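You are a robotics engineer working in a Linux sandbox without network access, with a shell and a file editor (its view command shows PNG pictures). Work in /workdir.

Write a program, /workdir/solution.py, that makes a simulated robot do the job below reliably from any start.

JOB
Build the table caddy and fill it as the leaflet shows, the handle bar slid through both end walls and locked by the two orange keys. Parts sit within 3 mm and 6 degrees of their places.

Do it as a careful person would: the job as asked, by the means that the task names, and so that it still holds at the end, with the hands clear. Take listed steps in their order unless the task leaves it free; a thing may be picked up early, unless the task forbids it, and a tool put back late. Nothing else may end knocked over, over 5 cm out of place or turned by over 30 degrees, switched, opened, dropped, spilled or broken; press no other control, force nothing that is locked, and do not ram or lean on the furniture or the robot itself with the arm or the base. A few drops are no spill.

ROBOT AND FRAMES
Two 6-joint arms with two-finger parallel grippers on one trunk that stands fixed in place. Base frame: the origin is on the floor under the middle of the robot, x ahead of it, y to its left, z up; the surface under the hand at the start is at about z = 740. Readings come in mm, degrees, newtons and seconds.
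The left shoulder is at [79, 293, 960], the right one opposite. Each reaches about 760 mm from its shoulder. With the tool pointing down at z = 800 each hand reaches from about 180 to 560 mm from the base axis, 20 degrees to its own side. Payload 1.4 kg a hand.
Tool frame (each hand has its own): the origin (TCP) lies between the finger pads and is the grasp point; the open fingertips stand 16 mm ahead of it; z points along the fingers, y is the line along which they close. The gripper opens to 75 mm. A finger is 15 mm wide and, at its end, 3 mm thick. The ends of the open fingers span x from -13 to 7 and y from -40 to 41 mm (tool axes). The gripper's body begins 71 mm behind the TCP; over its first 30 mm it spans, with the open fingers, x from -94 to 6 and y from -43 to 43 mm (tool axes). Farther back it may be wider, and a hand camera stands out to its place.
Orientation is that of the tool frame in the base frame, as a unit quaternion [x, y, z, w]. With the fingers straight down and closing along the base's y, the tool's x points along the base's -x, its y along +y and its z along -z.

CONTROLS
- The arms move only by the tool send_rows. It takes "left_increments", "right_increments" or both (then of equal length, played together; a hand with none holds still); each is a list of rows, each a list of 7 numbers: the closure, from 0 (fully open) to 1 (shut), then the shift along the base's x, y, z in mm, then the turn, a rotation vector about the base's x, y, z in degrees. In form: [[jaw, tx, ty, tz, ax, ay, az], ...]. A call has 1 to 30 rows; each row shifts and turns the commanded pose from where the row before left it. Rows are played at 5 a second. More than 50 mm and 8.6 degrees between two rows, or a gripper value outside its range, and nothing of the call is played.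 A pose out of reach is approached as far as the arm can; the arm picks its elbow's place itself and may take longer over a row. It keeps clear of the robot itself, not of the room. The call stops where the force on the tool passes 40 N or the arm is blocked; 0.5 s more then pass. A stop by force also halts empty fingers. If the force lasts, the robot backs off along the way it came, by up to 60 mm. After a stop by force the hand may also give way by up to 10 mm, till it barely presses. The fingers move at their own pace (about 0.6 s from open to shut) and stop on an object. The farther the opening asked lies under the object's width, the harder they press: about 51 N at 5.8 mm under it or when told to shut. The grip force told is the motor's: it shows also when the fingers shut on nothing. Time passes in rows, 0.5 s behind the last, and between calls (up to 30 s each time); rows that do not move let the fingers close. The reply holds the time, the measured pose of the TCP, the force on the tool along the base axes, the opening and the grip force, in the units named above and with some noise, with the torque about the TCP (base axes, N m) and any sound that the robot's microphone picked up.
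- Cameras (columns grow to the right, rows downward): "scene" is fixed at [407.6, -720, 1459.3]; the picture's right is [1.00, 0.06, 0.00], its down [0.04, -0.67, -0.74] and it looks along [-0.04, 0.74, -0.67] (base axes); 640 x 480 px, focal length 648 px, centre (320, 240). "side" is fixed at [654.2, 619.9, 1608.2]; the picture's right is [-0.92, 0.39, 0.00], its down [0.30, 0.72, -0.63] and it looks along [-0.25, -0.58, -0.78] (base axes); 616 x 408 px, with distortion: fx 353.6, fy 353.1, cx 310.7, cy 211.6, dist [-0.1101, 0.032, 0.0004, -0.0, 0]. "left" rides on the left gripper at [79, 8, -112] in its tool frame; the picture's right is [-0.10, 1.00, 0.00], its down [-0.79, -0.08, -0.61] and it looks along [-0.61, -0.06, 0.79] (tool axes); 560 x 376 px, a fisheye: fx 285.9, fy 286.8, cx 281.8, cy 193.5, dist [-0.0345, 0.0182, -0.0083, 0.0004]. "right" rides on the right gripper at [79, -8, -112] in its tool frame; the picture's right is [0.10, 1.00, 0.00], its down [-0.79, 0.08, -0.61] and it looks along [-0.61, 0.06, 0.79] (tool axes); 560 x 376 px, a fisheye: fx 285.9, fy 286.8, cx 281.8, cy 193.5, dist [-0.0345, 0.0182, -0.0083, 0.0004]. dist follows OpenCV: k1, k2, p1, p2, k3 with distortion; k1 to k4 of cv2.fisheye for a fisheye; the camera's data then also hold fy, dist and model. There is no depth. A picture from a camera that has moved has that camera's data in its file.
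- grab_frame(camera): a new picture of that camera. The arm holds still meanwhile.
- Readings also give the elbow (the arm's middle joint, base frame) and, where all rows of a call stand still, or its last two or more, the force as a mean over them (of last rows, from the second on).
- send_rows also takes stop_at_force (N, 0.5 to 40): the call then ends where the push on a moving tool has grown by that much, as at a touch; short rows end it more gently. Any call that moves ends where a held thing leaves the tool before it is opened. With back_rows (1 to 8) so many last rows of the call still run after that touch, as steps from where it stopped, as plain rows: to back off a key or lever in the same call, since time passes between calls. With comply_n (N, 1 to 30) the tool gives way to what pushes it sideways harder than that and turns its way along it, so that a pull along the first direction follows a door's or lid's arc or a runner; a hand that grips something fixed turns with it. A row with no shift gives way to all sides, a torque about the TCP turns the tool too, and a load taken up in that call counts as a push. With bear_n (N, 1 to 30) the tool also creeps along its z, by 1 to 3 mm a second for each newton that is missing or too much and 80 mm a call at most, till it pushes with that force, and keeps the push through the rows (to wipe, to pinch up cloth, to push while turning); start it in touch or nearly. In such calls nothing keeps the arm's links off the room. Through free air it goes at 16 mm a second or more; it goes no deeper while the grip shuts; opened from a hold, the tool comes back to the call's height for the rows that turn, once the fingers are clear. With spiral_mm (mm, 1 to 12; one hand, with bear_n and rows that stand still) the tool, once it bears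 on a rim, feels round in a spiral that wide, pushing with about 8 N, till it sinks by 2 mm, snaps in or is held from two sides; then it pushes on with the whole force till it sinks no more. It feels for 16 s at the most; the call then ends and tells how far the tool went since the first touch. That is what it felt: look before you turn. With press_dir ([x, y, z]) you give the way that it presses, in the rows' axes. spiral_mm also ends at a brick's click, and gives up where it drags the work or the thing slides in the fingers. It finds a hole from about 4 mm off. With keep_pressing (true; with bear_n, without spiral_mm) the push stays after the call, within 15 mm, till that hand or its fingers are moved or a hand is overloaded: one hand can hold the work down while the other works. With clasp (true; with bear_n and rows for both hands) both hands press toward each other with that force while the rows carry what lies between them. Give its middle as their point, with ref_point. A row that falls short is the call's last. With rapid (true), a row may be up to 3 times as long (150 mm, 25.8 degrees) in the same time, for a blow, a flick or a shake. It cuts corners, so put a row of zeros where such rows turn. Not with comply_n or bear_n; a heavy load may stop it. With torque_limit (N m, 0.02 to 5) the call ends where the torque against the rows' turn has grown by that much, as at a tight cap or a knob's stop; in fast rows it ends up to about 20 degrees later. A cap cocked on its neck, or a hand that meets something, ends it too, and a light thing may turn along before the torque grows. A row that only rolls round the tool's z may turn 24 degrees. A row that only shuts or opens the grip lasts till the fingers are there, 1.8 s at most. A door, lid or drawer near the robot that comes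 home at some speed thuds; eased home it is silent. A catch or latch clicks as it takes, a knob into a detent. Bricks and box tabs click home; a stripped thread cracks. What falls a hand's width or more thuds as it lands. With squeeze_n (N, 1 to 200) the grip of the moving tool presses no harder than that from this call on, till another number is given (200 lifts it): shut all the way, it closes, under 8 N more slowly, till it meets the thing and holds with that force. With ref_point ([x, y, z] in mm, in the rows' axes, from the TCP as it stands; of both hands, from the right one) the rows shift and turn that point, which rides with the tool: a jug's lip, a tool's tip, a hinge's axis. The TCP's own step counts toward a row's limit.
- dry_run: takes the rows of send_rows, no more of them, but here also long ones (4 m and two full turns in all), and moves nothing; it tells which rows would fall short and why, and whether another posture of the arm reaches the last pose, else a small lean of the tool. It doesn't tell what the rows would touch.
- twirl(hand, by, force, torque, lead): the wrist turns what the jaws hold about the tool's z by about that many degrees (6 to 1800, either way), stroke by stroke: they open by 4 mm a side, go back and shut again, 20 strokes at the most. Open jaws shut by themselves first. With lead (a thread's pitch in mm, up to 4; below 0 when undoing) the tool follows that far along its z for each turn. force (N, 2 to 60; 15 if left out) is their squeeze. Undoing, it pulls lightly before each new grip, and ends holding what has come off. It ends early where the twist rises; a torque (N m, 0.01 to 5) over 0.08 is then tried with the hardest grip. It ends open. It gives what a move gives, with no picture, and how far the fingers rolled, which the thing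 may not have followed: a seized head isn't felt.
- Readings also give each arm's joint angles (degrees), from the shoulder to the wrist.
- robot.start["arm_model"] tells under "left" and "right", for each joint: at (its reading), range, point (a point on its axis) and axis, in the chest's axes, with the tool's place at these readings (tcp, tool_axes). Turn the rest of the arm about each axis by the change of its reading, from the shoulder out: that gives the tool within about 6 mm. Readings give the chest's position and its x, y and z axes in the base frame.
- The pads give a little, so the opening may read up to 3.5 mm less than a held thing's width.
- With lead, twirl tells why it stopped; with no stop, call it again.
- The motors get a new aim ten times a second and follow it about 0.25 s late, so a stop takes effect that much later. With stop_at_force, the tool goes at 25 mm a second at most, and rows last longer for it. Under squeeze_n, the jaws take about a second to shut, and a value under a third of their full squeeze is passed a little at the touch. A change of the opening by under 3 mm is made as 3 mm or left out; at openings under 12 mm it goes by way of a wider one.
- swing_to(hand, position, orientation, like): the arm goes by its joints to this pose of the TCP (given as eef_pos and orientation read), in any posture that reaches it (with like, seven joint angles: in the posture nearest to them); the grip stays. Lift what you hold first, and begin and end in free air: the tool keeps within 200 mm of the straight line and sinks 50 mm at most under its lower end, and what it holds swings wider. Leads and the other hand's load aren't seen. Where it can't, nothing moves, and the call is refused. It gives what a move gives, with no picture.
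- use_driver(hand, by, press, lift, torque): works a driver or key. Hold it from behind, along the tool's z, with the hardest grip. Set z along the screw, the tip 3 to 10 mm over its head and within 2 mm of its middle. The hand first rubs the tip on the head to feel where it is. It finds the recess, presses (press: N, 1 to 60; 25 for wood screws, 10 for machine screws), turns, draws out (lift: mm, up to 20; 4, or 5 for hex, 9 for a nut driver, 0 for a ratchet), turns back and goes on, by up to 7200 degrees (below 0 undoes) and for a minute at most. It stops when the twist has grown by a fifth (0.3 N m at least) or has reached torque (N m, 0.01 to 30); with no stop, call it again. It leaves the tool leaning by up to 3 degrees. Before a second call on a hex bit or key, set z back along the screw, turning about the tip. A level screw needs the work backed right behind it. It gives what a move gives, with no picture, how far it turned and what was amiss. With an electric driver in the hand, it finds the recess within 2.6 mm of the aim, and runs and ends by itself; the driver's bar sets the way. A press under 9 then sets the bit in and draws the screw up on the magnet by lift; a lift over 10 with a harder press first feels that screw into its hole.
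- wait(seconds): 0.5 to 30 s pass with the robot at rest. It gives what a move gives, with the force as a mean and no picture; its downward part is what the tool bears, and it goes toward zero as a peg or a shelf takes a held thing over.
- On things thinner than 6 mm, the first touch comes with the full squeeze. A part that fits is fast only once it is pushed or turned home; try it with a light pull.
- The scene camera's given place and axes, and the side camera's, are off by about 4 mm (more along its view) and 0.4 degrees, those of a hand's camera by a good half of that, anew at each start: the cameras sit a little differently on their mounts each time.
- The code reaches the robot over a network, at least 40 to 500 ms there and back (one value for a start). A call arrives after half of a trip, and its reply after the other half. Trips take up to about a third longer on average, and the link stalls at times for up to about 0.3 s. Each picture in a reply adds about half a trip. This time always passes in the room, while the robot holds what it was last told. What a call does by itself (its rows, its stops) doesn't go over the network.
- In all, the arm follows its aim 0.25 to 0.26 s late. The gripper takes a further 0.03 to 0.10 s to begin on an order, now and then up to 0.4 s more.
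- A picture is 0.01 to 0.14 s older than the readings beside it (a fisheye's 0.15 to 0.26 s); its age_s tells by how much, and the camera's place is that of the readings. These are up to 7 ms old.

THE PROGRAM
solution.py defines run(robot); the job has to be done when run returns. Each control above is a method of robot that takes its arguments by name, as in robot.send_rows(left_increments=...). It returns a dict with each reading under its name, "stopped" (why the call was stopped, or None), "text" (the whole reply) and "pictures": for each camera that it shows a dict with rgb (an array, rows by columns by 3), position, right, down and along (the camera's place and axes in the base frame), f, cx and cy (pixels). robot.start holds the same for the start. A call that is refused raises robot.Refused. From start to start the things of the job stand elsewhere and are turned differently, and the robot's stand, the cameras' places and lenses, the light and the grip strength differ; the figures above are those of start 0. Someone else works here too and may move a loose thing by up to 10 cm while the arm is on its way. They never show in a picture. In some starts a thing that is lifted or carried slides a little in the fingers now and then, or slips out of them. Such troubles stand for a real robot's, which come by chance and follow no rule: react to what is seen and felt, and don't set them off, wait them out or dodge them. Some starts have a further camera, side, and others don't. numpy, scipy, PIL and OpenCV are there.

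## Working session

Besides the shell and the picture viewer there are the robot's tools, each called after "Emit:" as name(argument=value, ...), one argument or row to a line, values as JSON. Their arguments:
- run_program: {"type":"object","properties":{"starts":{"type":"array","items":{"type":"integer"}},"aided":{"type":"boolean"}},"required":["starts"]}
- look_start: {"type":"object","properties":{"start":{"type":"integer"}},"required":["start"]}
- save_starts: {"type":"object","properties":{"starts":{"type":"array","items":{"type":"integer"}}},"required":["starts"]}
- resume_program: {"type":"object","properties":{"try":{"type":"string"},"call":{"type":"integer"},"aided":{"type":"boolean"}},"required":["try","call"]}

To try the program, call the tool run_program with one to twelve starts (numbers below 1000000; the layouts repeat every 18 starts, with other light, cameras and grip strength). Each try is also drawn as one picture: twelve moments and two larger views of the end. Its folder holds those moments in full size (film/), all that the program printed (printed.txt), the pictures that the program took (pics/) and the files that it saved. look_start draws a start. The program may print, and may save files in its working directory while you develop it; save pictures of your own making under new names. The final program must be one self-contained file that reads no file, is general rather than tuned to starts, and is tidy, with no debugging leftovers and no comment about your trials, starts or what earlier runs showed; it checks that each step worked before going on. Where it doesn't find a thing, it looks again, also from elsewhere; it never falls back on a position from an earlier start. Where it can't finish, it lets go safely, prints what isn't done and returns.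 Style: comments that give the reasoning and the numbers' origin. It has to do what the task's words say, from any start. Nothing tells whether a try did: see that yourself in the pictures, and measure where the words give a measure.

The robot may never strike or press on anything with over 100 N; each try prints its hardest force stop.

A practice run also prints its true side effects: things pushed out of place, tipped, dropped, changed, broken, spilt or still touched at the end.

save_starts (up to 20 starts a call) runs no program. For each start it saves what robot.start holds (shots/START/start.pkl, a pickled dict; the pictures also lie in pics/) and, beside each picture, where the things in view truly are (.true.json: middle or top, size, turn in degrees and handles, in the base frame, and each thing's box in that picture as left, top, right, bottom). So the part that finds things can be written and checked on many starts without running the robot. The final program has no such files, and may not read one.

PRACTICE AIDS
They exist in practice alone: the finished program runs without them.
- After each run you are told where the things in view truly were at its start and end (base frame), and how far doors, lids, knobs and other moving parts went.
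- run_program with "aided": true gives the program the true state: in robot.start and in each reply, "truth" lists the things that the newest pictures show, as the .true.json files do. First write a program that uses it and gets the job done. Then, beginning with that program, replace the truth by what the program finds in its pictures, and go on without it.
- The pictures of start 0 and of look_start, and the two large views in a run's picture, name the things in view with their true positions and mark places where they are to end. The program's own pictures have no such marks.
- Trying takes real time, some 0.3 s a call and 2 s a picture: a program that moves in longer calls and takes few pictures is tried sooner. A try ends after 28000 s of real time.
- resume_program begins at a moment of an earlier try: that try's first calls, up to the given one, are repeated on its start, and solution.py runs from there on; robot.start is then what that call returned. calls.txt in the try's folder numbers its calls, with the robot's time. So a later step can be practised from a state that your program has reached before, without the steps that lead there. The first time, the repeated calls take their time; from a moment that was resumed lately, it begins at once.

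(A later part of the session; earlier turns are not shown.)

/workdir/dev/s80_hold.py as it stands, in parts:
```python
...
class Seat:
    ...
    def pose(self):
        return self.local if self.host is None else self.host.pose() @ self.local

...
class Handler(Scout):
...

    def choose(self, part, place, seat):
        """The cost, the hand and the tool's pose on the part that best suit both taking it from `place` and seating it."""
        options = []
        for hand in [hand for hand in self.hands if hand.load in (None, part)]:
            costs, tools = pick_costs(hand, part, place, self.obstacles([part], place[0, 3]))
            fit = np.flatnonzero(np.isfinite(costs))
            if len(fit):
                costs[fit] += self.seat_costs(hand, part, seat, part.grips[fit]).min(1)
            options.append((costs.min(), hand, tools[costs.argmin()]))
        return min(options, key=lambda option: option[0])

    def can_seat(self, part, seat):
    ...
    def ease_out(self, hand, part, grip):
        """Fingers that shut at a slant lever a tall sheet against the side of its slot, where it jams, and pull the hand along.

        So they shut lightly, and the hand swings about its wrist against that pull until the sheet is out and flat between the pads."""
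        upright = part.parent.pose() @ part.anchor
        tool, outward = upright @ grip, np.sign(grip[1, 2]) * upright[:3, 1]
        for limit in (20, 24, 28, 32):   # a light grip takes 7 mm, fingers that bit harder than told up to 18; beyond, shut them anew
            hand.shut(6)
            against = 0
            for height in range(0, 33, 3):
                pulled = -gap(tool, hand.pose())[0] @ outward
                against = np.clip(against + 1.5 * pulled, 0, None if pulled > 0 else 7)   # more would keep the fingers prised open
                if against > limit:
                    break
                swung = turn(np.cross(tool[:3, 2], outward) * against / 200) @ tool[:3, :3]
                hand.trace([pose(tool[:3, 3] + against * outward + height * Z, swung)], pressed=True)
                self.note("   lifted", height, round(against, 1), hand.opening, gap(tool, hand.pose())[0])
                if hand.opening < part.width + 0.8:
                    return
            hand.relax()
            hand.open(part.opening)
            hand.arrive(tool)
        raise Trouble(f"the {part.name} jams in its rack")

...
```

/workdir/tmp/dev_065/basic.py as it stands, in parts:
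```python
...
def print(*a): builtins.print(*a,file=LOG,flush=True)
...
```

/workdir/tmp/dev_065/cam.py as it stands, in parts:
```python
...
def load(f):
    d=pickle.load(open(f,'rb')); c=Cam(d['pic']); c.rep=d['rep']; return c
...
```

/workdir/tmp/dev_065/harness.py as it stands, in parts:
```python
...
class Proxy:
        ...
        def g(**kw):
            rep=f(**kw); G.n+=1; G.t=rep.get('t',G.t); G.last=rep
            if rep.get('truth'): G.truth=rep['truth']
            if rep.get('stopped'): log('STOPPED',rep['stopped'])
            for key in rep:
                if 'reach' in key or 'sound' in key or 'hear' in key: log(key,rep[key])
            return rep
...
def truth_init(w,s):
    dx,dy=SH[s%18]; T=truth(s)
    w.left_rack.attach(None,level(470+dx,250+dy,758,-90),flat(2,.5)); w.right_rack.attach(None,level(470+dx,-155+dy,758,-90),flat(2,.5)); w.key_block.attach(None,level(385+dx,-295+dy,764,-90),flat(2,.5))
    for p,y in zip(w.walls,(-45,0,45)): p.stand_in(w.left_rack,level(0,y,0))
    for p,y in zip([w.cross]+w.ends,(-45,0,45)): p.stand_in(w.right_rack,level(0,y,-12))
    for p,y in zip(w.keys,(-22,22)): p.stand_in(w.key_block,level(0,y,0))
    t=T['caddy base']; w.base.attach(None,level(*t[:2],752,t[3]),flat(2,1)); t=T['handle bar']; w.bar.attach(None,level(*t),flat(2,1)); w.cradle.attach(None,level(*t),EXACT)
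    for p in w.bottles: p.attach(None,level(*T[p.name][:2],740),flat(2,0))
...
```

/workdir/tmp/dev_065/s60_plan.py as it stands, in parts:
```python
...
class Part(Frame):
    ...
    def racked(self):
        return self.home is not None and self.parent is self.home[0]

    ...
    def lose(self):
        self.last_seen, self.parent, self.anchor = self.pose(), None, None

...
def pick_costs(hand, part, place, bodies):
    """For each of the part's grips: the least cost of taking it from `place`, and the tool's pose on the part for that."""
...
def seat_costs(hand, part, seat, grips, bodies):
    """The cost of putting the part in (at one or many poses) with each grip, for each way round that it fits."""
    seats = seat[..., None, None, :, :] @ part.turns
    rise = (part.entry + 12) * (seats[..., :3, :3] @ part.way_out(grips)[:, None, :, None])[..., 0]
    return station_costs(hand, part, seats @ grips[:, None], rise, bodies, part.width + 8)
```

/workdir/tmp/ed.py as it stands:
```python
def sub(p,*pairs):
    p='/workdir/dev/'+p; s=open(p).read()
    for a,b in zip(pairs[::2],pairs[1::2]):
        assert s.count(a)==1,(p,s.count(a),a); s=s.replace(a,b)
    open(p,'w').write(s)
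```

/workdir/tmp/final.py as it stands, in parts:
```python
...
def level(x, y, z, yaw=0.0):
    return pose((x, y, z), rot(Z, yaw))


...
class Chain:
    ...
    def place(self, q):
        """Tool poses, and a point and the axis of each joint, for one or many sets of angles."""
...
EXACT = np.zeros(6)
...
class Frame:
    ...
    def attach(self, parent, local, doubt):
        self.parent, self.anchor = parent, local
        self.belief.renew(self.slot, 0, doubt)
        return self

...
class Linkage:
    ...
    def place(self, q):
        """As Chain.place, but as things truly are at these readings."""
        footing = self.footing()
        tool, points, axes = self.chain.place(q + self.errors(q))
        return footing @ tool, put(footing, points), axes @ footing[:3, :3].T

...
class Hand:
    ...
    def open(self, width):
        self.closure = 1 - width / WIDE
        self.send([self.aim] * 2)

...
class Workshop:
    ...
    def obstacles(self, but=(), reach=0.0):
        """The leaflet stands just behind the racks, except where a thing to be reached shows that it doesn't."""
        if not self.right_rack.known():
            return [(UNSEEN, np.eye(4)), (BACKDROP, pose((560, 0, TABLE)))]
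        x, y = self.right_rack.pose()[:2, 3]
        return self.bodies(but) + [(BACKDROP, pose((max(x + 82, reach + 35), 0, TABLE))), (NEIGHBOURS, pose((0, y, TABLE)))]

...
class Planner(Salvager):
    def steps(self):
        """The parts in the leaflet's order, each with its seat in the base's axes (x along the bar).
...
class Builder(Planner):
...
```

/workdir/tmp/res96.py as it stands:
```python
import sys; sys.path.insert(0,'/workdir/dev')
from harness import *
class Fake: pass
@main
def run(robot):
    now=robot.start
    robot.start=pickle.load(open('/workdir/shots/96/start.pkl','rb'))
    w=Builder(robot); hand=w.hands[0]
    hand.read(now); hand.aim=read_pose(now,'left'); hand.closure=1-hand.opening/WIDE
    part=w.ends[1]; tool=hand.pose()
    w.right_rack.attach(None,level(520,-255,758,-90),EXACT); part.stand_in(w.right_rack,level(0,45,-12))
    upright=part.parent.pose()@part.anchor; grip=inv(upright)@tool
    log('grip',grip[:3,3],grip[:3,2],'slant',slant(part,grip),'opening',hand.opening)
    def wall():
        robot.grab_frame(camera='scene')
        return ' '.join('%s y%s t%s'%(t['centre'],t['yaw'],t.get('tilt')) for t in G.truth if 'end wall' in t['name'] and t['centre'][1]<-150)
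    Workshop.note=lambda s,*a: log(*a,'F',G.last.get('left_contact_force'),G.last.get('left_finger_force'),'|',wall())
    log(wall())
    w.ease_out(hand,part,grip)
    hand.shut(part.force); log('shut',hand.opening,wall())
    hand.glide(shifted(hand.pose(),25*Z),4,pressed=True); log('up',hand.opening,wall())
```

```bash
cd /workdir; ls runs | tail -4; cat runs/069_start96/log.txt | cut -c1-170; cmp solution.py tmp/final_065.py && echo same
```

```text
067_start96
067_start97
067_start98
069_start96
[0 0s] grip [-24.72 -10.65 106.  ] [ 0.92  0.26 -0.28] slant 15.218574731693126 opening 38.0
[1 0s] [565.0, -255.0, 815.0] y-90.0 t0
[4 887s]    lifted 0 2.9 12.6 [ 1.58 -0.27 -0.95] F [-4.7, 4.9, -0.5] 6.1 | [565.0, -257.0, 819.0] y-90.0 t1
[6 889s]    lifted 3 0.5 12.6 [ 0.49  0.62 -0.89] F [5.8, -4.6, -2.3] 5.9 | [564.0, -257.0, 816.0] y-90.0 t1
[8 890s]    lifted 6 0.0 12.5 [-0.05  1.65 -0.54] F [3.5, -2.0, -3.3] 5.5 | [563.0, -256.0, 816.0] y-90.0 t2
[10 892s]    lifted 9 0.1 12.3 [-1.71  0.72  2.08] F [0.7, -1.1, -3.2] 5.2 | [562.0, -257.0, 819.0] y-90.0 t2
[12 893s]    lifted 12 2.6 12.3 [1.48 1.34 8.11] F [1.1, -0.2, -3.8] 4.4 | [564.0, -258.0, 824.0] y-90.0 t2
[14 895s]    lifted 15 0.4 12.2 [ 0.18  2.34 10.57] F [-0.1, 0.1, -2.2] 3.9 | [563.0, -257.0, 826.0] y-90.0 t3
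[16 896s]    lifted 18 0.2 12.0 [-0.8   0.74 14.06] F [0.6, -0.8, -3.3] 1.9 | [563.0, -258.0, 828.0] y-89.0 t4
[18 898s]    lifted 21 1.4 10.1 [-0.47  0.41 22.06] F [0.2, -0.2, -1.7] 4.3 | [562.0, -260.0, 832.0] y-88.0 t7
[20 900s]    lifted 24 2.1 10.3 [ 0.6   0.75 22.33] F [-3.7, 2.0, -2.2] 4.9 | [563.0, -260.0, 832.0] y-88.0 t7
[22 901s]    lifted 27 1.2 10.3 [ 0.99  1.15 23.74] F [5.6, -5.2, -2.6] 5.4 | [563.0, -260.0, 832.0] y-88.0 t7
[24 903s]    lifted 30 0.0 10.1 [-1.5   1.55 25.12] F [-2.8, 2.3, -3.9] 4.8 | [561.0, -260.0, 832.0] y-88.0 t7
[32 914s]    lifted 0 1.1 12.5 [ 0.52 -0.02  1.79] F [-1.4, 1.9, -0.4] 7.1 | [562.0, -257.0, 823.0] y-90.0 t6
[34 915s]    lifted 3 0.3 12.6 [0.41 0.   3.  ] F [-2.7, 2.4, -2.1] 7.5 | [562.0, -257.0, 823.0] y-90.0 t6
[36 917s]    lifted 6 0.0 12.6 [0.61 0.1  3.91] F [4.8, -3.9, -3.6] 7.5 | [562.0, -257.0, 823.0] y-90.0 t6
[38 918s]    lifted 9 0.0 12.6 [-1.25  1.05  4.67] F [6.3, -5.2, -4.6] 8.3 | [560.0, -257.0, 823.0] y-90.0 t7
[40 920s]    lifted 12 1.9 12.3 [-0.92  0.54 10.86] F [-5.7, 3.9, -2.6] 6.9 | [561.0, -258.0, 829.0] y-89.0 t8
[42 921s]    lifted 15 3.2 12.3 [-0.18  1.01 11.05] F [-0.5, -0.1, -1.9] 7.1 | [561.0, -258.0, 829.0] y-89.0 t8
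[44 923s]    lifted 18 3.5 12.3 [ 0.59  1.54 12.55] F [-4.1, 2.9, -3.9] 6.7 | [562.0, -258.0, 829.0] y-89.0 t8
[46 924s]    lifted 21 2.6 12.2 [ 0.59  1.64 13.95] F [5.3, -5.3, -3.8] 6.2 | [562.0, -257.0, 829.0] y-89.0 t7
[48 926s]    lifted 24 1.7 12.3 [-1.35  2.18 15.12] F [-1.4, 0.3, -5.2] 6.3 | [561.0, -257.0, 829.0] y-89.0 t8
[50 927s]    lifted 27 3.8 12.0 [ 0.37  2.37 18.68] F [0.4, -1.1, -3.0] 3.9 | [562.0, -258.0, 831.0] y-89.0 t8
[51 929s] STOPPED stopped in row 2 (left hand): the held thing left the tool; the commanded pose is now the measured one
[52 929s]    lifted 30 3.2 9.1 [ 3.45  0.77 28.97] F [-0.2, 0.4, 0.1] 10.7 | [565.0, -256.0, 821.0] y-90.0 t5
[60 940s]    lifted 0 3.3 13.1 [ 1.23  0.66 -2.6 ] F [-2.9, 2.4, -0.4] 7.1 | [563.0, -258.0, 823.0] y-90.0 t6
[62 941s]    lifted 3 1.5 13.1 [-0.52 -0.57 -1.3 ] F [4.9, -4.8, -2.5] 7.1 | [562.0, -258.0, 822.0] y-90.0 t6
[64 943s]    lifted 6 2.2 13.1 [-0.15  0.45  0.03] F [0.1, 1.0, -4.3] 7.0 | [562.0, -258.0, 823.0] y-90.0 t6
[66 944s]    lifted 9 2.5 13.0 [0.01 0.11 3.42] F [5.3, -4.2, -3.1] 5.9 | [562.0, -258.0, 825.0] y-89.0 t7
[68 946s]    lifted 12 2.5 13.0 [0.82 1.09 3.83] F [4.8, -4.8, -3.0] 6.4 | [561.0, -258.0, 825.0] y-89.0 t7
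[70 947s]    lifted 15 1.2 13.1 [-2.1   2.23  4.73] F [5.3, -6.1, -3.4] 7.3 | [559.0, -258.0, 825.0] y-89.0 t8
[72 949s]    lifted 18 4.4 11.4 [ 1.14  1.58 12.13] F [0.3, -1.9, -0.8] 3.7 | [562.0, -259.0, 830.0] y-89.0 t9
[74 951s]    lifted 21 2.7 12.0 [ 0.15  1.56 13.75] F [6.2, -6.3, -4.6] 6.1 | [562.0, -259.0, 830.0] y-89.0 t9
[76 952s]    lifted 24 2.5 12.0 [-0.03  1.45 14.77] F [3.8, -4.3, -5.2] 6.5 | [561.0, -259.0, 830.0] y-89.0 t9
[78 954s]    lifted 27 2.5 12.0 [-0.68  2.   14.89] F [0.2, -2.3, -4.8] 6.7 | [561.0, -259.0, 830.0] y-89.0 t9
[80 955s]    lifted 30 3.5 11.7 [-1.21  2.66 17.63] F [3.6, -4.7, -4.1] 4.8 | [560.0, -260.0, 831.0] y-89.0 t10
[88 966s]    lifted 0 3.9 12.7 [ 1.77 -0.08  0.37] F [-4.7, 3.6, 1.9] 5.8 | [563.0, -258.0, 823.0] y-90.0 t6
[90 968s]    lifted 3 1.2 12.7 [ 0.3  -1.69  1.15] F [2.0, -0.7, -1.7] 6.4 | [563.0, -258.0, 821.0] y-90.0 t5
[92 969s]    lifted 6 0.8 12.7 [-0.55  0.85  2.15] F [-2.1, 1.9, -1.7] 6.4 | [561.0, -258.0, 822.0] y-90.0 t6
[94 971s]    lifted 9 1.6 12.7 [-1.06  1.18  3.27] F [-0.9, 2.1, -3.7] 6.2 | [561.0, -258.0, 823.0] y-90.0 t6
[96 972s]    lifted 12 3.2 12.7 [-0.31  1.04  5.05] F [2.9, -3.2, -2.5] 6.2 | [562.0, -258.0, 824.0] y-90.0 t6
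[98 974s]    lifted 15 3.6 12.5 [0.27 1.26 9.04] F [-1.2, 1.7, -3.4] 4.7 | [562.0, -258.0, 827.0] y-89.0 t7
[100 976s]    lifted 18 3.2 12.5 [ 0.41  1.81 11.25] F [6.5, -5.1, -2.3] 4.5 | [562.0, -258.0, 828.0] y-89.0 t7
[102 977s]    lifted 21 2.6 12.5 [ 0.69  2.02 12.05] F [0.2, 0.4, -4.7] 4.4 | [562.0, -258.0, 828.0] y-89.0 t7
[104 978s]    lifted 24 1.6 12.1 [ 0.08  1.54 16.95] F [5.9, -5.0, -3.1] 3.0 | [562.0, -259.0, 830.0] y-89.0 t9
[106 980s]    lifted 27 1.5 7.5 [ 2.13 -1.21 34.06] F [5.9, -3.0, 1.0] 54.1 | [565.0, -255.0, 821.0] y-90.0 t5
[108 982s]    lifted 30 0.0 8.1 [-0.23 -1.03 34.62] F [5.1, -4.1, -0.4] 9.0 | [564.0, -255.0, 821.0] y-90.0 t5
[113 989s] Traceback (most recent call last):
  File "/workdir/dev/harness.py", line 84, in run
    try: body(Proxy(robot))
         ~~~~^^^^^^^^^^^^^^
  File "solution.py", line 19, in run
    w.ease_out(hand,part,grip)
    ~~~~~~~~~~^^^^^^^^^^^^^^^^
  File "/workdir/dev/s80_hold.py", line 164, in ease_out
    raise Trouble(f"the {part.name} jams in its rack")
s50_hand.Trouble: the end wall jams in its rack

[113 989s] real 712 s
same
```

```bash
cd /workdir; python - <<'E'
import sys; sys.path.insert(0,'tmp')
from ed import sub
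sub('s80_hold.py','''            for height in range(0, 33, 3):
''','''            for height in range(0, 45, 3):
''','''height * Z, swung)], pressed=True)
''','''height * Z, swung)], pressed=True, squeeze_n=6 + height / 1.5)
''')
E
cp tmp/res96.py solution.py
```

```text
(no output)
```

Emit:
resume_program(
  try="067_start96",
  call=481,
  aided=true,
)

```text
start 96: the program ran to its end; ended at 925 s after 44 calls; force stops 0; side effects: cd end1 is still touched; picture: runs/070_start96/film.png
truly, at the start (base frame, mm): caddy base middle [347.0, -86.0, 746.0], turned 24.0 degrees; side wall middle [475.0, 150.0, 778.0], turned -90.0 degrees; side wall middle [565.0, 150.0, 778.0], turned -90.0 degrees; tabbed divider middle [520.0, 150.0, 778.0], turned -90.0 degrees; cross divider middle [475.0, -255.0, 770.0], turned -90.0 degrees; end wall middle [520.0, -255.0, 815.0], turned -90.0 degrees; end wall middle [565.0, -255.0, 815.0], turned -90.0 degrees; handle bar middle [375.0, -230.0, 758.0], turned -90.0 degrees; orange key middle [413.0, -395.0, 770.0], turned -90.0 degrees; orange key middle [457.0, -395.0, 770.0], turned -90.0 degrees; salt shaker middle [371.0, 67.0, 780.0], turned 128.0 degrees; pepper shaker middle [361.0, 362.0, 780.0], turned -102.0 degrees; sauce bottle middle [297.0, 112.0, 791.0], turned 7.0 degrees; mustard bottle middle [519.0, 315.0, 791.0], turned 80.0 degrees
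truly, at the end (base frame, mm): caddy base middle [330.0, -37.0, 746.0], turned -14.0 degrees; side wall middle [316.0, -91.0, 772.0], turned -14.0 degrees; side wall middle [343.0, 18.0, 772.0], turned 166.0 degrees; tabbed divider middle [330.0, -37.0, 772.0], turned -14.0 degrees; cross divider middle [330.0, -37.0, 776.0], turned -104.0 degrees; end wall middle [276.0, -23.0, 821.0], turned -104.0 degrees; end wall middle [586.0, -250.0, 846.0], turned -74.0 degrees; handle bar middle [375.0, -230.0, 758.0], turned -90.0 degrees; orange key middle [413.0, -395.0, 770.0], turned -90.0 degrees; orange key middle [457.0, -395.0, 770.0], turned -90.0 degrees; salt shaker middle [364.0, -17.0, 792.0], turned -112.0 degrees; pepper shaker middle [310.0, -3.0, 792.0], turned -146.0 degrees; sauce bottle middle [351.0, -72.0, 803.0], turned 23.0 degrees; mustard bottle middle [295.0, -56.0, 803.0], turned 21.0 degrees; leaflet middle [748.0, -121.0, 873.0], turned -76.0 degrees; red letter o middle [535.0, -640.0, 783.0], turned -90.0 degrees
```

```bash
cd /workdir; cp tmp/final_065.py solution.py; cat runs/$(ls runs | tail -1)/log.txt | cut -c1-170
```

```text
[0 0s] grip [-24.72 -10.65 106.  ] [ 0.92  0.26 -0.28] slant 15.218574731693126 opening 38.0
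[1 0s] [565.0, -255.0, 815.0] y-90.0 t0
[4 887s]    lifted 0 2.4 12.3 [ 0.05 -0.33 -1.99] F [-4.5, 4.9, -0.3] 6.2 | [564.0, -256.0, 817.0] y-90.0 t1
[6 889s]    lifted 3 2.4 12.5 [1.5  0.9  0.18] F [-1.5, 1.9, -1.3] 6.6 | [564.0, -256.0, 817.0] y-90.0 t1
[8 890s]    lifted 6 0.1 12.5 [-0.92  0.93  1.06] F [6.1, -4.7, -3.6] 6.4 | [562.0, -256.0, 817.0] y-90.0 t2
[10 892s]    lifted 9 1.5 12.0 [0.9  0.8  6.31] F [2.3, -1.6, -2.5] 8.3 | [563.0, -257.0, 822.0] y-90.0 t2
[12 893s]    lifted 12 0.1 11.6 [-2.62  1.13  7.91] F [-2.9, 2.1, -2.6] 15.0 | [561.0, -257.0, 823.0] y-90.0 t4
[14 895s]    lifted 15 4.1 11.4 [-0.02  0.95 10.25] F [-5.4, 4.4, -1.1] 13.2 | [563.0, -258.0, 826.0] y-90.0 t3
[16 896s]    lifted 18 4.1 11.3 [ 0.28  1.35 12.66] F [2.6, -1.5, -3.7] 16.7 | [562.0, -258.0, 826.0] y-89.0 t3
[18 898s]    lifted 21 3.7 11.4 [-0.49  1.13 13.27] F [6.1, -6.3, -4.8] 16.4 | [562.0, -258.0, 826.0] y-89.0 t3
[20 899s]    lifted 24 4.4 11.3 [-1.56  1.9  14.03] F [6.3, -5.4, -3.3] 21.6 | [560.0, -258.0, 827.0] y-89.0 t5
[22 901s]    lifted 27 6.8 11.2 [-2.12  1.97 14.25] F [-4.2, 2.8, -6.4] 21.7 | [559.0, -259.0, 828.0] y-89.0 t5
[24 902s]    lifted 30 9.9 11.2 [-0.85  1.39 15.7 ] F [1.3, -4.2, -6.1] 21.5 | [559.0, -259.0, 828.0] y-89.0 t5
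[26 904s]    lifted 33 11.2 11.1 [-1.06  1.52 16.22] F [-4.1, -0.3, -7.5] 27.4 | [559.0, -259.0, 829.0] y-89.0 t5
[28 905s]    lifted 36 12.8 11.1 [-0.25  1.12 16.89] F [-5.0, -1.0, -9.3] 26.7 | [559.0, -259.0, 829.0] y-89.0 t5
[30 907s]    lifted 39 13.2 10.8 [ 0.23  1.23 18.27] F [7.3, -7.6, -7.7] 32.3 | [560.0, -259.0, 829.0] y-88.0 t4
[32 908s]    lifted 42 7.0 10.7 [-3.78  1.54 19.48] F [5.5, -7.9, -9.6] 31.5 | [557.0, -259.0, 829.0] y-88.0 t6
[40 919s]    lifted 0 0.0 6.0 [11.51  1.17 10.33] F [3.6, 0.7, 0.5] 22.2 | [591.0, -248.0, 821.0] y-76.0 t12
[42 921s] shut 6.0 [591.0, -249.0, 824.0] y-75.0 t12
[44 924s] up 5.5 [586.0, -250.0, 846.0] y-74.0 t10
[44 924s] real 56 s
```

```bash
cd /workdir; cat dev/s82_site.py | sed -n 1,75p; grep -n "def pick_costs" -B2 -A62 dev/s60_plan.py dev/s70_shop.py dev/s75_scout.py | cut -d- -f3- | cut -c1-170; grep -n "slants" dev/s*.py
```

```text
from s81_salvage import *

# ---------------------------------------------------------------- a place to work


def levels(spots):
    """The base's poses on the table for rows of x, y and yaw."""
    return np.array([level(x, y, TABLE + 12, yaw) for x, y, yaw in spots])


class Planner(Salvager):
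    def steps(self):
        """The parts in the leaflet's order, each with its seat in the base's axes (x along the bar).

        Its top view has salt and pepper along one side wall, sauce and mustard behind them."""
        return (list(zip(self.walls, (level(0, y, 0) for y in (-PITCH, 0, PITCH)))) + [(self.cross, level(0, 0, 0, 90))]
                + list(zip(self.bottles, (level(x, y, 0) for y in (-28, 28) for x in (-28, 28))))
                + list(zip(self.ends, (level(x, 0, 0, 90) for x in (PITCH, -PITCH)))) + [(self.bar, level(0, 0, BAR_Z))]
                + list(zip(self.keys, (level(x, 0, BAR_Z + 3, 90) for x in (KEY_X, -KEY_X)))))

    def pick_options(self):
        """For each part, as things will stand at its turn: (hand, grips, tool poses, costs) for the best ways to take it."""
        options, gone = {}, [self.base]
        for part, _ in self.steps():
            gone.append(part)
            options[part] = []
            for hand in self.hands:
                costs, tools = pick_costs(hand, part, part.pose(), self.obstacles(gone, part.pose()[0, 3]))
                best = np.argsort(costs)[:min(20, np.isfinite(costs).sum())]
                if len(best):
                    options[part].append((hand, part.grips[best], part.pose() @ tools[best], costs[best]))
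            if not options[part]:
                raise Trouble(f"no way to take the {part.name}")
        return options

    def site_costs(self, sites, options):
        """The arms' strain over the whole job with the base at each of these poses; collisions aren't looked at."""
        total = np.zeros(len(sites))
        for part, seat in self.steps()[::-1]:
            if not part.round:
                fit = np.isfinite(total)
                total[fit] += np.min([(seat_costs(hand, part, sites[fit] @ seat, grips, None).min(2) + costs).min(1, initial=np.inf)
                                      for hand, grips, _, costs in options[part]], 0)
        return total

    def job_cost(self, site, options, parked):
        """The same for one pose, with all that will be in the way at each step."""
        total, built, gone = 0, [(BASE, site)], [self.base] + parked
        for part, seat in self.steps():
            gone.append(part)
            bodies = self.obstacles(gone, site[0, 3] + 100) + built
            totals = [np.inf]
            for hand, grips, tools, costs in options[part]:
                costs = costs + seat_costs(hand, part, site @ seat, grips, bodies).min(1)
                if part not in parked:   # the caddy may also hinder the hand that takes the part
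                    places = stations(tools, part.lift * Z, part.standoff)
                    costs += 3 * np.maximum(8 - room_at(places, hand_balls(part.opening), built).reshape(-1, 3).min(1), 0)
                totals.append(costs.min())
            total += min(totals)
            built.append((part.shape, site @ seat))
            if not np.isfinite(total):
                break
        return total

    def base_room(self, sites, bodies):
        """The gap between the base at these poses and the bodies or the table's edge, over which it may jut by a corner."""
        return np.minimum(room_at(sites, self.base.skin, bodies), sites[:, 0, 3] - self.front - 66)

    def in_the_way(self, sites, margin):
        """For each bottle and pose of the base, whether they are closer than the margin. A bottle may lie on its side."""
        axes = [put(part.pose(), np.outer((0, 35, 70), Z)) * (1, 1, 0) + (TABLE + 6) * Z for part in self.bottles]
        return np.array([room_at(np.linalg.inv(sites), np.c_[axis, np.full(3, 21)], [(BASE, np.eye(4))]) < margin for axis in axes])

    def good_sites(self, reluctance):
        """Poses of the base at which the whole job can be done, best first. None stands for where it is; all others cost `reluctance`."""


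dev/s60_plan.py:236:def pick_costs(hand, part, place, bodies):
    """For each of the part's grips: the least cost of taking it from `place`, and the tool's pose on the part for that."""
    costs, tools = np.full(len(part.grips), np.inf), part.grips.copy()
    for tilt, extra in [(0, 0)] + [(sign * tilt, extra) for tilt, extra in part.slants for sign in (1, -1)]:
        todo = np.flatnonzero(costs > extra)
        if len(todo) == 0 or np.min(costs) < extra - 2:
            break
        options = part.turns @ (part.grips[todo] @ tilted(tilt))[:, None]
        tried = station_costs(hand, part, place @ options, part.lift * Z, bodies, part.opening + abs(tilt) / 2) + extra
        better = tried.min(1) < costs[todo]
        costs[todo[better]], tools[todo[better]] = tried.min(1)[better], options[np.arange(len(todo)), tried.argmin(1)][better]
    return costs + part.grip_costs, tools


def seat_costs(hand, part, seat, grips, bodies):
    """The cost of putting the part in (at one or many poses) with each grip, for each way round that it fits."""
    seats = seat[..., None, None, :, :] @ part.turns
    rise = (part.entry + 12) * (seats[..., :3, :3] @ part.way_out(grips)[:, None, :, None])[..., 0]
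    return station_costs(hand, part, seats @ grips[:, None], rise, bodies, part.width + 8)
dev/s10_shapes.py:17:        self.slants = self.faces[np.abs(self.faces[:, :3]).max(1) < 0.999]
dev/s10_shapes.py:23:        return np.maximum(far, (points @ self.slants[:, :3].T + self.slants[:, 3]).max(1, initial=-np.inf))
dev/s60_plan.py:160:        self.slants = [] if width > 6 else [(4, 2), (7, 3.5), (10, 9)]
dev/s60_plan.py:239:    for tilt, extra in [(0, 0)] + [(sign * tilt, extra) for tilt, extra in part.slants for sign in (1, -1)]:
dev/s70_shop.py:26:    part.slants = [(tilt, 2 + tilt / 4) for tilt in (7, 10, 13, 16)]
dev/s80_hold.py:21:    return np.degrees(np.arcsin(abs(grip[1, 2]))) if part.slants else 0
```

```bash
cd /workdir; export OMP_NUM_THREADS=1; sed -n 75,112p dev/s82_site.py; sed -n 205,235p dev/s60_plan.py; cat > tmp/sl.py <<'E'
import sys; sys.path.insert(0,'/workdir/dev')
from harness import *
class R: pass
r=R(); r.start=pickle.load(open('/workdir/shots/96/start.pkl','rb'))
w=Builder(r); truth_init(w,6); w.front=230
w.base.attach(None,level(330,-37,752,-14),EXACT)
part=w.ends[1]; allS=list(part.slants)
for p in w.walls+[w.cross,w.ends[0]]+w.bottles: p.lose()
for sx in (56,-56):
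  seat=w.base.pose()@level(sx,0,0,90)
  for hand in w.hands:
    out=[]
    for sl in [[]]+[[s] for s in allS]:
        part.slants=sl
        costs,tools=pick_costs(hand,part,part.pose(),w.obstacles([part],565))
        pick=costs.copy()
        fit=np.flatnonzero(np.isfinite(costs))
        if len(fit): costs[fit]+=w.seat_costs(hand,part,seat,part.grips[fit]).min(1)
        i=costs.argmin(); out.append('%s: %.1f (pick %.1f; best pick %.1f) %s'%(sl and sl[0][0],costs[i],pick[i],pick.min(),np.round(tools[i][:3,2],2) if np.isfinite(costs[i]) else ''))
    print(sx,hand.side,*out,sep='\n    ')
E
cd tmp && python sl.py
```

```text
        """Poses of the base at which the whole job can be done, best first. None stands for where it is; all others cost `reluctance`."""
        options, here = self.pick_options(), self.base.pose()
        fixed = self.obstacles([self.base] + self.bottles, here[0, 3] + 110)
        xs, ys = np.arange(0, 200, 18) + max(self.front + 80, 280), np.arange(-160, 220, 18)   # where the arms' reaches overlap
        spots = np.stack(np.meshgrid(xs, ys, np.arange(-90, 90, 15)), -1).reshape(-1, 3)
        # The arm gives way, so a drag ends some 5 mm off its aim, and a very short one would gain nothing.
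        worth = (np.linalg.norm(spots[:, :2] - here[:2, 3], axis=1) > 12) | (np.abs(wrap(spots[:, 2] - yaw_of(here), 180)) > 8)
        sites = np.concatenate([[here], levels(spots[worth])])
        room = self.base_room(sites, fixed)
        fit = room > np.r_[5, np.full(len(sites) - 1, 12)]
        moved = (np.arange(len(sites)) > 0)[fit]
        sites, blocked = sites[fit], self.in_the_way(sites[fit], 25) & moved
        extra = moved * (reluctance + np.exp(-room[fit] / 15)) + blocked.sum(0)   # moving a bottle has its own risks
        costs, found = self.site_costs(sites, options) + extra, []
        for i in np.argsort(costs)[:min(40, np.isfinite(costs).sum())]:
            if len(found) < 8 or costs[i] < min(cost for cost, _ in found) - 8 or not moved[i]:
                cost = self.job_cost(sites[i], options, [part for part, hit in zip(self.bottles, blocked[:, i]) if hit]) + extra[i]
                self.note("   site", sites[i, :2, 3], round(yaw_of(sites[i])), round(costs[i], 2), round(cost, 2), blocked[:, i].sum(), "" if moved[i] else "here")
                found += [(cost, sites[i] if moved[i] else None)] * int(np.isfinite(cost))
        return [site for _, site in sorted(found, key=lambda entry: entry[0])]

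    def plan_slide(self, hand, grip, goal, bodies):
        """Poses, a row apart, through which this grip can drag the base to the goal (x, y, yaw)."""
        here, balls = self.base.pose(), hand_balls(self.base.width)
        start = np.r_[here[:2, 3], yaw_of(here)]
        scale, end_room = np.array([1, 1, 1.6]), self.base_room(levels([start, goal]), bodies)   # a corner moves 1.6 mm a degree

        def free_of_all(spots):
            sites = levels(spots)
            away = np.linalg.norm((spots[:, None] - [start, goal]) * scale, axis=2)
            free = self.base_room(sites, bodies) > np.minimum(9, (end_room - 0.7 + 0.06 * np.maximum(away - 40, 0)).min(1))
            q = hand.solve(sites @ grip)
            return free & np.isfinite(strain(hand, q)) & (arm_room(hand, q, balls, bodies) > 2)

        for count in (0, 250):
            nodes = start + self.rng.random((count, 1)) * (goal - start) + self.rng.normal(0, (35, 35, 20), (count, 3))
            nodes = np.vstack([start, goal, nodes[free_of_all(nodes)] if count else nodes])
            lengths = np.linalg.norm((nodes[:, None] - nodes) * scale, axis=2)
        """The direction in which the part leaves its seat, in its own axes: the bar toward the end that is held, all else upward."""
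        return np.sign(grips[..., :1, 3]) * X if self.name == "handle bar" else np.zeros(grips.shape[:-2] + (3,)) + Z

    def balls(self, grip, width):
        """The hand with this part in it."""
        return np.vstack([hand_balls(width), np.c_[put(inv(grip), self.skin[:, :3]), self.skin[:, 3]]])


def tilted(degrees):
    return pose(PAD, rot(X, degrees)) @ pose(-PAD)


def stations(tools, rise, release):
    """For tool poses at the part: those poses, the ones with the fingers drawn back, and the lifted ones."""
    lifted = tools.copy()
    lifted[..., :3, 3] += rise
    return np.stack([tools, tools @ pose((0, 0, -release)), lifted], -3)


def station_costs(hand, part, tools, rise, bodies, opening, partner=None):
    """What it costs to hold the part with the tool at each of these poses, to come or go, and to lift it."""
    shape, q = tools.shape[:-2], hand.arm.solve(stations(tools, rise, part.standoff).reshape(-1, 3, 4, 4))
    costs = strain(hand, q).max(1)
    fit = np.flatnonzero(np.isfinite(costs))
    if len(fit) and bodies is not None:
        middle = np.concatenate([q[fit], (q[fit, :1] + q[fit, 1:]) / 2], 1)
        gaps = arm_room(hand, middle.reshape(-1, 6), hand_balls(opening), bodies, partner).reshape(len(fit), -1).min(1)
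        costs[fit] += np.where(gaps > -1, 2 * np.exp(-np.maximum(gaps, 0) / 5) + 3 * np.maximum(2.5 - gaps, 0), np.inf)
    return costs.reshape(shape)


56
    left
    []: inf (pick inf; best pick inf) 
    7: inf (pick inf; best pick inf) 
    10: 26.6 (pick 26.3; best pick 26.3) [ 0.94  0.17 -0.3 ]
    13: 9.5 (pick 9.2; best pick 9.2) [ 0.93  0.22 -0.3 ]
    16: 9.4 (pick 9.1; best pick 9.1) [ 0.91  0.28 -0.3 ]
56
    right
    []: 2.9 (pick 2.8; best pick 2.8) [-0.14  0.   -0.99]
    7: 2.9 (pick 2.8; best pick 2.8) [-0.14  0.   -0.99]
    10: 2.9 (pick 2.8; best pick 2.8) [-0.14  0.   -0.99]
    13: 2.9 (pick 2.8; best pick 2.8) [-0.14  0.   -0.99]
    16: 2.9 (pick 2.8; best pick 2.8) [-0.14  0.   -0.99]
-56
    left
    []: inf (pick inf; best pick inf) 
    7: inf (pick inf; best pick inf) 
    10: 26.6 (pick 26.3; best pick 26.3) [ 0.94  0.17 -0.3 ]
    13: 9.5 (pick 9.2; best pick 9.2) [ 0.93  0.22 -0.3 ]
    16: 9.4 (pick 9.1; best pick 9.1) [ 0.91  0.28 -0.3 ]
-56
    right
    []: 2.9 (pick 2.8; best pick 2.8) [-0.14  0.   -0.99]
    7: 2.9 (pick 2.8; best pick 2.8) [-0.14  0.   -0.99]
    10: 2.9 (pick 2.8; best pick 2.8) [-0.14  0.   -0.99]
    13: 2.9 (pick 2.8; best pick 2.8) [-0.14  0.   -0.99]
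    16: 2.9 (pick 2.8; best pick 2.8) [-0.14  0.   -0.99]
```

```bash
cd /workdir/tmp; export OMP_NUM_THREADS=1; grep -n "def strain" -A14 ../dev/s60_plan.py; grep -n "def obstacles" -A12 ../dev/s7*.py; cat > sl.py <<'E'
import sys; sys.path.insert(0,'/workdir/dev')
from harness import *
class R: pass
r=R(); r.start=pickle.load(open('/workdir/shots/96/start.pkl','rb'))
w=Builder(r); truth_init(w,6); w.front=230
w.base.attach(None,level(330,-37,752,166),EXACT)
part=w.ends[1]; allS=list(part.slants)
for p,l in w.steps():
    if p is part: break
    p.attach(w.base,l,EXACT)
print(w.ends[0].pose()[:3,3])
seat=w.base.pose()@l
for dx in (0,5,10,15,20,30):
  w.right_rack.attach(None,level(520+dx,-255,758,-90),EXACT)
  for hand in w.hands:
    out=[]
    for sl in [[]]+[[s] for s in allS]:
        part.slants=sl
        costs,tools=pick_costs(hand,part,part.pose(),w.obstacles([part],565))
        pick=costs.copy()
        fit=np.flatnonzero(np.isfinite(costs))
        if len(fit): costs[fit]+=w.seat_costs(hand,part,seat,part.grips[fit]).min(1)
        i=costs.argmin(); out.append('%s: %.1f (%.1f; %.1f)'%(sl and sl[0][0],costs[i],pick[i],pick.min()))
    print(dx,hand.side,*out)
E
python sl.py
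```

```text
62:def strain(hand, q):
63-    """Grows as joints near their limits, steeply over the last degrees, so that a plan keeps a reserve; infinite at them.
64-
65-    An elbow that is bent by less than some 25 degrees costs extra: its friction then scatters a move by 5 mm."""
66-    margin = np.maximum(hand.chain.margin(q), 0)
67-    cost = np.sum(np.exp(-margin / [8, 8, 14, 6, 12, 8]) + np.maximum(4.5 - margin, 0), -1) + (22 / np.maximum(q[..., 2], 6)) ** 3
68-    return np.where(margin.min(-1) > 1, cost, np.inf)
69-
70-
71-def shortest(lengths, passable):
72-    """The nodes after node 0 on the shortest way to node 1. Legs are tested in batches, the most promising first."""
73-    lengths, tested = lengths.copy(), np.eye(len(lengths), dtype=bool)
74-    for turn_count in range(40):
75-        far, before = dijkstra(np.where(np.isfinite(lengths), lengths, 0), indices=[0, 1], return_predecessors=True)
76-        if not np.isfinite(far[0, 1]):
../dev/s70_shop.py:85:    def obstacles(self, but=(), reach=0.0):
../dev/s70_shop.py-86-        """The leaflet stands just behind the racks, except where a thing to be reached shows that it doesn't."""
../dev/s70_shop.py-87-        if not self.right_rack.known():
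../dev/s70_shop.py-88-            return [(UNSEEN, np.eye(4)), (BACKDROP, pose((560, 0, TABLE)))]
../dev/s70_shop.py-89-        x, y = self.right_rack.pose()[:2, 3]
../dev/s70_shop.py-90-        return self.bodies(but) + [(BACKDROP, pose((max(x + 82, reach + 35), 0, TABLE))), (NEIGHBOURS, pose((0, y, TABLE)))]
../dev/s70_shop.py-91-
../dev/s70_shop.py-92-    def robot_bodies(self):
../dev/s70_shop.py-93-        links = [(Balls(centres[0], radii), np.eye(4)) for centres, radii in (hand.balls(hand.q, BODY_BALLS[-3:]) for hand in self.hands)]
../dev/s70_shop.py-94-        return links + [body for hand in self.hands for body in hand_bodies(hand.pose(), hand.opening)]
../dev/s70_shop.py-95-
../dev/s70_shop.py-96-    def occluders(self, but):
../dev/s70_shop.py-97-        return self.bodies(but) + self.robot_bodies()
[275.66 -23.45 752.  ]
0 left []: inf (inf; inf) 7: inf (inf; inf) 10: 34.2 (26.3; 26.3) 13: 16.2 (12.5; 9.2) 16: 12.8 (12.5; 9.1)
0 right []: 13.2 (3.0; 2.8) 7: 13.2 (3.0; 2.8) 10: 13.2 (3.0; 2.8) 13: 13.2 (3.0; 2.8) 16: 13.2 (3.0; 2.8)
5 left []: inf (inf; inf) 7: inf (inf; inf) 10: inf (inf; inf) 13: 19.4 (11.5; 11.5) 16: 14.5 (10.8; 9.5)
5 right []: 16.5 (5.8; 5.8) 7: 4.5 (4.4; 4.3) 10: 4.9 (4.8; 4.7) 13: 5.6 (5.5; 5.4) 16: 6.3 (6.2; 5.8)
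10 left []: inf (inf; inf) 7: inf (inf; inf) 10: inf (inf; inf) 13: inf (inf; inf) 16: 18.5 (10.5; 10.5)
10 right []: inf (inf; inf) 7: 4.7 (4.6; 4.4) 10: 5.0 (4.9; 4.8) 13: 5.6 (5.5; 5.4) 16: 6.3 (6.2; 6.1)
15 left []: inf (inf; inf) 7: inf (inf; inf) 10: inf (inf; inf) 13: inf (inf; inf) 16: 23.9 (15.9; 15.9)
15 right []: inf (inf; inf) 7: 4.9 (4.8; 4.6) 10: 5.1 (5.0; 4.9) 13: 5.6 (5.5; 5.5) 16: 6.3 (6.2; 6.1)
20 left []: inf (inf; inf) 7: inf (inf; inf) 10: inf (inf; inf) 13: inf (inf; inf) 16: inf (inf; inf)
20 right []: inf (inf; inf) 7: 5.2 (5.0; 4.8) 10: 5.2 (5.1; 4.9) 13: 5.7 (5.6; 5.5) 16: 6.3 (6.2; 6.2)
30 left []: inf (inf; inf) 7: inf (inf; inf) 10: inf (inf; inf) 13: inf (inf; inf) 16: inf (inf; inf)
30 right []: inf (inf; inf) 7: 6.9 (6.8; 5.2) 10: 5.6 (5.5; 5.3) 13: 5.8 (5.7; 5.6) 16: 6.4 (6.3; 6.2)
```

```bash
cd /workdir; export OMP_NUM_THREADS=1; cp tmp/dev_065/s80_hold.py dev/s80_hold.py
grep -H "s\] end wall [lr]" runs/0[3-6]*/log.txt | awk -F'[][]' '{n=split($6,a," "); if (a[2]>0.05||a[2]<-0.05) print $1,$3,$6}' | sort | uniq -c | cut -c1-120
python - <<'E'
import sys; sys.path.insert(0,'tmp')
from ed import sub
sub('s60_plan.py','''def pick_costs(hand, part, place, bodies):
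    """For each of the part's grips: the least cost of taking it from `place`, and the tool's pose on the part for that."""
''','''def pick_costs(hand, part, place, bodies, thorough=False):
    """For each of the part's grips: the least cost of taking it from `place`, and the tool's pose on the part for that.

    thorough: try slanted fingers even if some other grip does well without."""
''','''        if len(todo) == 0 or np.min(costs) < extra - 2:
''','''        if len(todo) == 0 or (np.min(costs) < extra - 2 and not thorough):
''')
sub('s80_hold.py','''    def choose(self, part, place, seat):
''','''    def choose(self, part, place, seat, thorough=False):
''','''self.obstacles([part], place[0, 3]))
            fit = np.flatnonzero(np.isfinite(costs))
''','''self.obstacles([part], place[0, 3]), thorough)
            fit = np.flatnonzero(np.isfinite(costs))
''','''        return min(options, key=lambda option: option[0])
''','''        best = min(options, key=lambda option: option[0])
        if best[0] > 7 and part in self.ends and part.racked() and not thorough:   # the grips that suit the rack don't suit the seat
            return self.choose(part, place, seat, True)
        return best
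''')
sub('s70_shop.py','''    part.slants = [(tilt, 2 + tilt / 4) for tilt in (7, 10, 13, 16)]
''','''    part.slants = [(7, 3.75), (10, 4.5), (13, 6.5), (16, 9)]   # the more slant, the likelier it wedges in its slot
''')
E
cat > tmp/sl2.py <<'E'
import sys; sys.path.insert(0,'/workdir/dev')
from harness import *
class R: pass
r=R(); r.start=pickle.load(open('/workdir/shots/96/start.pkl','rb'))
w=Builder(r); truth_init(w,6); w.front=230
w.base.attach(None,level(330,-37,752,166),EXACT)
part=w.ends[1]
for p,l in w.steps():
    if p is part: break
    p.attach(w.base,l,EXACT)
seat=w.base.pose()@l
for dx in (-10,-5,-2,0,2,5,10,30,50):
    w.right_rack.attach(None,level(520+dx,-255,758,-90),EXACT)
    t=time.time(); c,h,g=w.choose(part,part.pose(),seat); print(dx,round(c,1),h.side,g[:3,3],g[:3,2],'%.1f s'%(time.time()-t))
E
cd tmp; python sl2.py; cat fake.py | head -60
```

```text
      1 runs/031_start21/log.txt:  end wall left  -0.    0.98 -0.17
      1 runs/031_start22/log.txt:  end wall left  0. 1. 0.
      2 runs/032_start13/log.txt:  end wall right   0.52 -0.17 -0.84
      2 runs/032_start13/log.txt:  end wall right   0.63 -0.22 -0.75
      4 runs/032_start13/log.txt:  end wall right  -0.53  0.07 -0.85
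      3 runs/032_start13/log.txt:  end wall right  -0.64  0.12 -0.76
      1 runs/032_start17/log.txt:  end wall right  -0.9   0.07 -0.44
      1 runs/032_start17/log.txt:  end wall right  -0.95  0.07 -0.31
      7 runs/033_start13/log.txt:  end wall right  -0.63  0.17 -0.75
      1 runs/035_start13/log.txt:  end wall right  -0.63  0.17 -0.75
      2 runs/038_start31/log.txt:  end wall right  -0.52  0.17 -0.84
      1 runs/038_start35/log.txt:  end wall right  -0.89  0.12 -0.44
      1 runs/038_start39/log.txt:  end wall right  -0.82  0.12 -0.56
      1 runs/040_start31/log.txt:  end wall right  -0.52  0.17 -0.84
      1 runs/041_start31/log.txt:  end wall right  -0.52  0.17 -0.84
      1 runs/042_start31/log.txt:  end wall right  -0.52  0.17 -0.84
      1 runs/043_start31/log.txt:  end wall right  -0.52  0.17 -0.84
      1 runs/045_start42/log.txt:  end wall right  -0.27  0.12 -0.95
      1 runs/045_start49/log.txt:  end wall right  -0.52  0.17 -0.84
      1 runs/046_start53/log.txt:  end wall right  -0.89  0.12 -0.44
      1 runs/057_start75/log.txt:  end wall right  -0.82  0.12 -0.56
      1 runs/057_start89/log.txt:  end wall right  -0.89  0.12 -0.44
      7 runs/060_start85/log.txt:  end wall right  -0.63  0.17 -0.75
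      1 runs/061_start85/log.txt:  end wall right  -0.63  0.17 -0.75
      1 runs/062_start85/log.txt:  end wall right  -0.63  0.17 -0.75
      1 runs/063_start85/log.txt:  end wall right  -0.63  0.17 -0.75
      1 runs/064_start85/log.txt:  end wall right  -0.63  0.17 -0.75
-10 4.2 right [  2.74  -1.22 122.54] [-0.27  0.12 -0.95] 0.2 s
-5 4.3 right [  2.74  -1.22 122.54] [-0.27  0.12 -0.95] 0.2 s
-2 4.3 right [  2.74  -1.22 122.54] [-0.27  0.12 -0.95] 0.2 s
0 4.4 right [  2.74  -1.22 122.54] [-0.27  0.12 -0.95] 0.2 s
2 4.4 right [  2.74  -1.22 122.54] [-0.27  0.12 -0.95] 0.1 s
5 4.5 right [  2.74  -1.22 122.54] [-0.27  0.12 -0.95] 0.1 s
10 4.7 right [  4.04  -1.22 122.07] [-0.4   0.12 -0.91] 0.1 s
30 5.6 right [  4.01  -1.74 122.  ] [-0.4   0.17 -0.9 ] 0.1 s
50 7.9 right [-11.84  -2.25 111.26] [-0.52  0.22 -0.83] 0.2 s
"""kinematic stand-in: runs all planning for a layout without pictures. python tmp/fake.py [-v] starts"""
import sys; sys.path[:0]=['/workdir/dev','/workdir/tmp']
import harness as H
from harness import *
import s50_hand, s60_plan
VERB='-v' in sys.argv
class R:
    class Refused(Exception): pass
class S: rows=0; w=None; step=''; out=[]
def say(*a): S.out.append(' '.join(str(x) for x in a)); (print(S.step,*a,flush=True) if VERB else 0)
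def setq(h,q): h.q=np.array(q); h.arm.read(h.q); h.aim=h.chain.place(h.q)[0]
def follow(self,path,rest=1,pressed=False,**k):
    w=S.w; path=np.array(path); S.rows+=len(path)+4
    fine=np.vstack([np.linspace(a,b,3,endpoint=False) for a,b in zip(np.vstack([self.q,path]),path)]+[path[-1:]])
    near=[t for t in w.things if t.known() and t is not self.load and t is not getattr(S,'target',None)]
    c,r=self.balls(fine,hand_balls(self.opening))
    for t in near:
        g=room_around(c[:,:-1],r[:-1],placed([t]),-np.inf).min()
        if g<0.3 and not (pressed and g>-3.5): say('TOUCH',S.step,self.side,t.name,round(g,1),sys._getframe(2).f_code.co_name,sys._getframe(3).f_code.co_name)
    setq(self,path[-1]); return True
def send(self,aims,**k):
    S.rows+=len(aims)+3
    self.opening=((S.width or S.target.width)-1 if self.closure==1 else WIDE*(1-self.closure)) if self.load is None else self.opening; return True
Hand.follow=follow; Hand.send=send
class V: shown={}; support={}
def look(self,hand): S.rows+=8; return V
Scout.look=look
_rf=Handler.reach_for
def reach_for(self,hand,part,grip,*a):
    S.target=part; S.width=sys._getframe(1).f_locals['web'].width if sys._getframe(1).f_code.co_name=='pick_up' else None; return _rf(self,hand,part,grip,*a)
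_co=Handler.close_on
def close_on(self,hand,part,grip): S.width=None; return _co(self,hand,part,grip)
Handler.close_on=close_on
Handler.reach_for=reach_for
_st=Handler.straddle
def straddle(self,hand,part,grip): _st(self,hand,part,grip); setq(hand,hand.solve(part.pose()@pose(-1.5*np.sign(part.shape.axes[:3,2]@-grip[:3,2])*part.shape.axes[:3,2])@grip))
Handler.straddle=straddle
_wa=Workshop.watch
def watch(self,worker,tools,spot,out,targets):
    _wa(self,worker,tools,spot,out,targets); h=self.partner(worker)
    d=np.linalg.norm(h.camera.pose()[:3,3]-spot); S.views.append('%d%s'%(d,'R' if np.abs(h.q-REST).max()<1 else ''))
Workshop.watch=watch
def note(self,*a):
    if a[0] in('TROUBLE','move base'): say(S.step,*(a if a[0]=='TROUBLE' else (a[0],a[1],np.round(a[4]),round(a[5]))))
    elif VERB and not str(a[0]).startswith('   '): print('     ',*a)
Workshop.note=note
def mark(self,name): S.step='after '+name
Workshop.mark=mark
def make(s,noise=0):
    r=R(); r.start=pickle.load(open('/workdir/shots/%d/start.pkl'%(s%18),'rb')); w=Builder(r); S.w=w; S.rows=0; S.out=[]; S.views=[]; S.step=''
    w.belief.rng=w.rng=np.random.default_rng(s)
    if s>=18:
        for h in w.hands:
            w.belief.x[h.arm.offsets]=w.rng.normal(0,2.5,6); w.belief.x[h.arm.root.slot]=w.rng.normal(0,1,6)*free(7,.5)
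    def survey():
        truth_init(w,s); w.front=195+SH[s%18][0]
        for h in w.hands: setq(h,LOOKOUTS[h.side][-1])
    w.survey=survey
    return w
if __name__=='__main__':
```

```bash
cd /workdir; export OMP_NUM_THREADS=1; sed -n 60,80p tmp/fake.py; (timeout 520 python tmp/fake.py -v 24 42 60 78 96 114 19 20 21 > tmp/fa.txt 2>&1 &) ; timeout 520 python tmp/fake.py -v 31 35 39 49 53 27 28 29 30 32 33 > tmp/fb.txt 2>&1; sleep 5; grep -h "end wall [lr]\|^[0-9]\|TROUBLE\|TOUCH\|Error" tmp/fa.txt tmp/fb.txt | cut -c1-150
```

```text
if __name__=='__main__':
  for s in [int(a) for a in sys.argv[1:] if a[0]!='-']:
    w=make(s); t0=time.time()
    try: w.build(); w.withdraw(); res='ok'
    except Trouble as e: res='FAILED %s %s'%(S.step,e)
    print('start',s,res,'cpu %.0f robot %.0f'%(time.time()-t0,S.rows/5),'views',' '.join(S.views),flush=True)
    for o in dict.fromkeys(S.out): print('    ',o[:150],flush=True)
      end wall right [  2.76  -0.   122.61] [-0.28  0.   -0.96]
      end wall right [-17.    -1.22 112.93] [ 0.    0.12 -0.99]
      end wall right [  2.76  -0.   122.61] [-0.28  0.   -0.96]
      end wall right [  2.74  -1.22 122.54] [-0.27  0.12 -0.95]
      end wall right [  2.76   0.   122.61] [-0.28  0.   -0.96]
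      end wall right [-12.93   0.   112.14] [-0.41  0.   -0.91]
      end wall right [  2.76   0.   122.61] [-0.28  0.   -0.96]
      end wall right [  0.    -1.22 122.93] [ 0.    0.12 -0.99]
      end wall right [  2.76   0.   122.61] [-0.28  0.   -0.96]
      end wall right [  2.74  -1.22 122.54] [-0.27  0.12 -0.95]
      end wall right [ 19.76  -0.   112.61] [-0.28  0.   -0.96]
      end wall right [  2.74  -1.22 122.54] [-0.27  0.12 -0.95]
      end wall right [  4.07  -0.   122.14] [-0.41  0.   -0.91]
      end wall right [-11.7    0.   111.48] [-0.53  0.   -0.85]
      end wall right [  5.26  -1.22 121.42] [-0.53  0.12 -0.84]
      end wall right [ -8.84  -1.74 108.51] [-0.82  0.17 -0.55]
      end wall right [ -9.57   0.   109.69] [-0.74  0.   -0.67]
      end wall right [  8.92  -1.22 117.35] [-0.89  0.12 -0.44]
      end wall left [ -9.51   0.   116.09] [ 0.95  0.   -0.31]
      end wall right [ -8.08  -1.22 107.35] [-0.89  0.12 -0.44]
      end wall right [  4.04  -1.22 122.07] [-0.4   0.12 -0.91]
      end wall right [ -9.68  -1.74 109.59] [-0.73  0.17 -0.66]
      end wall right [ -9.57   0.   109.69] [-0.74  0.   -0.67]
      end wall right [  8.92  -1.22 117.35] [-0.89  0.12 -0.44]
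      end wall right [  5.3   -0.   121.48] [-0.53  0.   -0.85]
      end wall right [  8.29  -0.   118.59] [-0.83  0.   -0.56]
      end wall left [ -6.43   0.   120.66] [ 0.64  0.   -0.77]
      end wall right [  4.07  -0.   122.14] [-0.41  0.   -0.91]
      end wall right [  4.07  -0.   122.14] [-0.41  0.   -0.91]
      end wall right [-11.7    0.   111.48] [-0.53  0.   -0.85]
```

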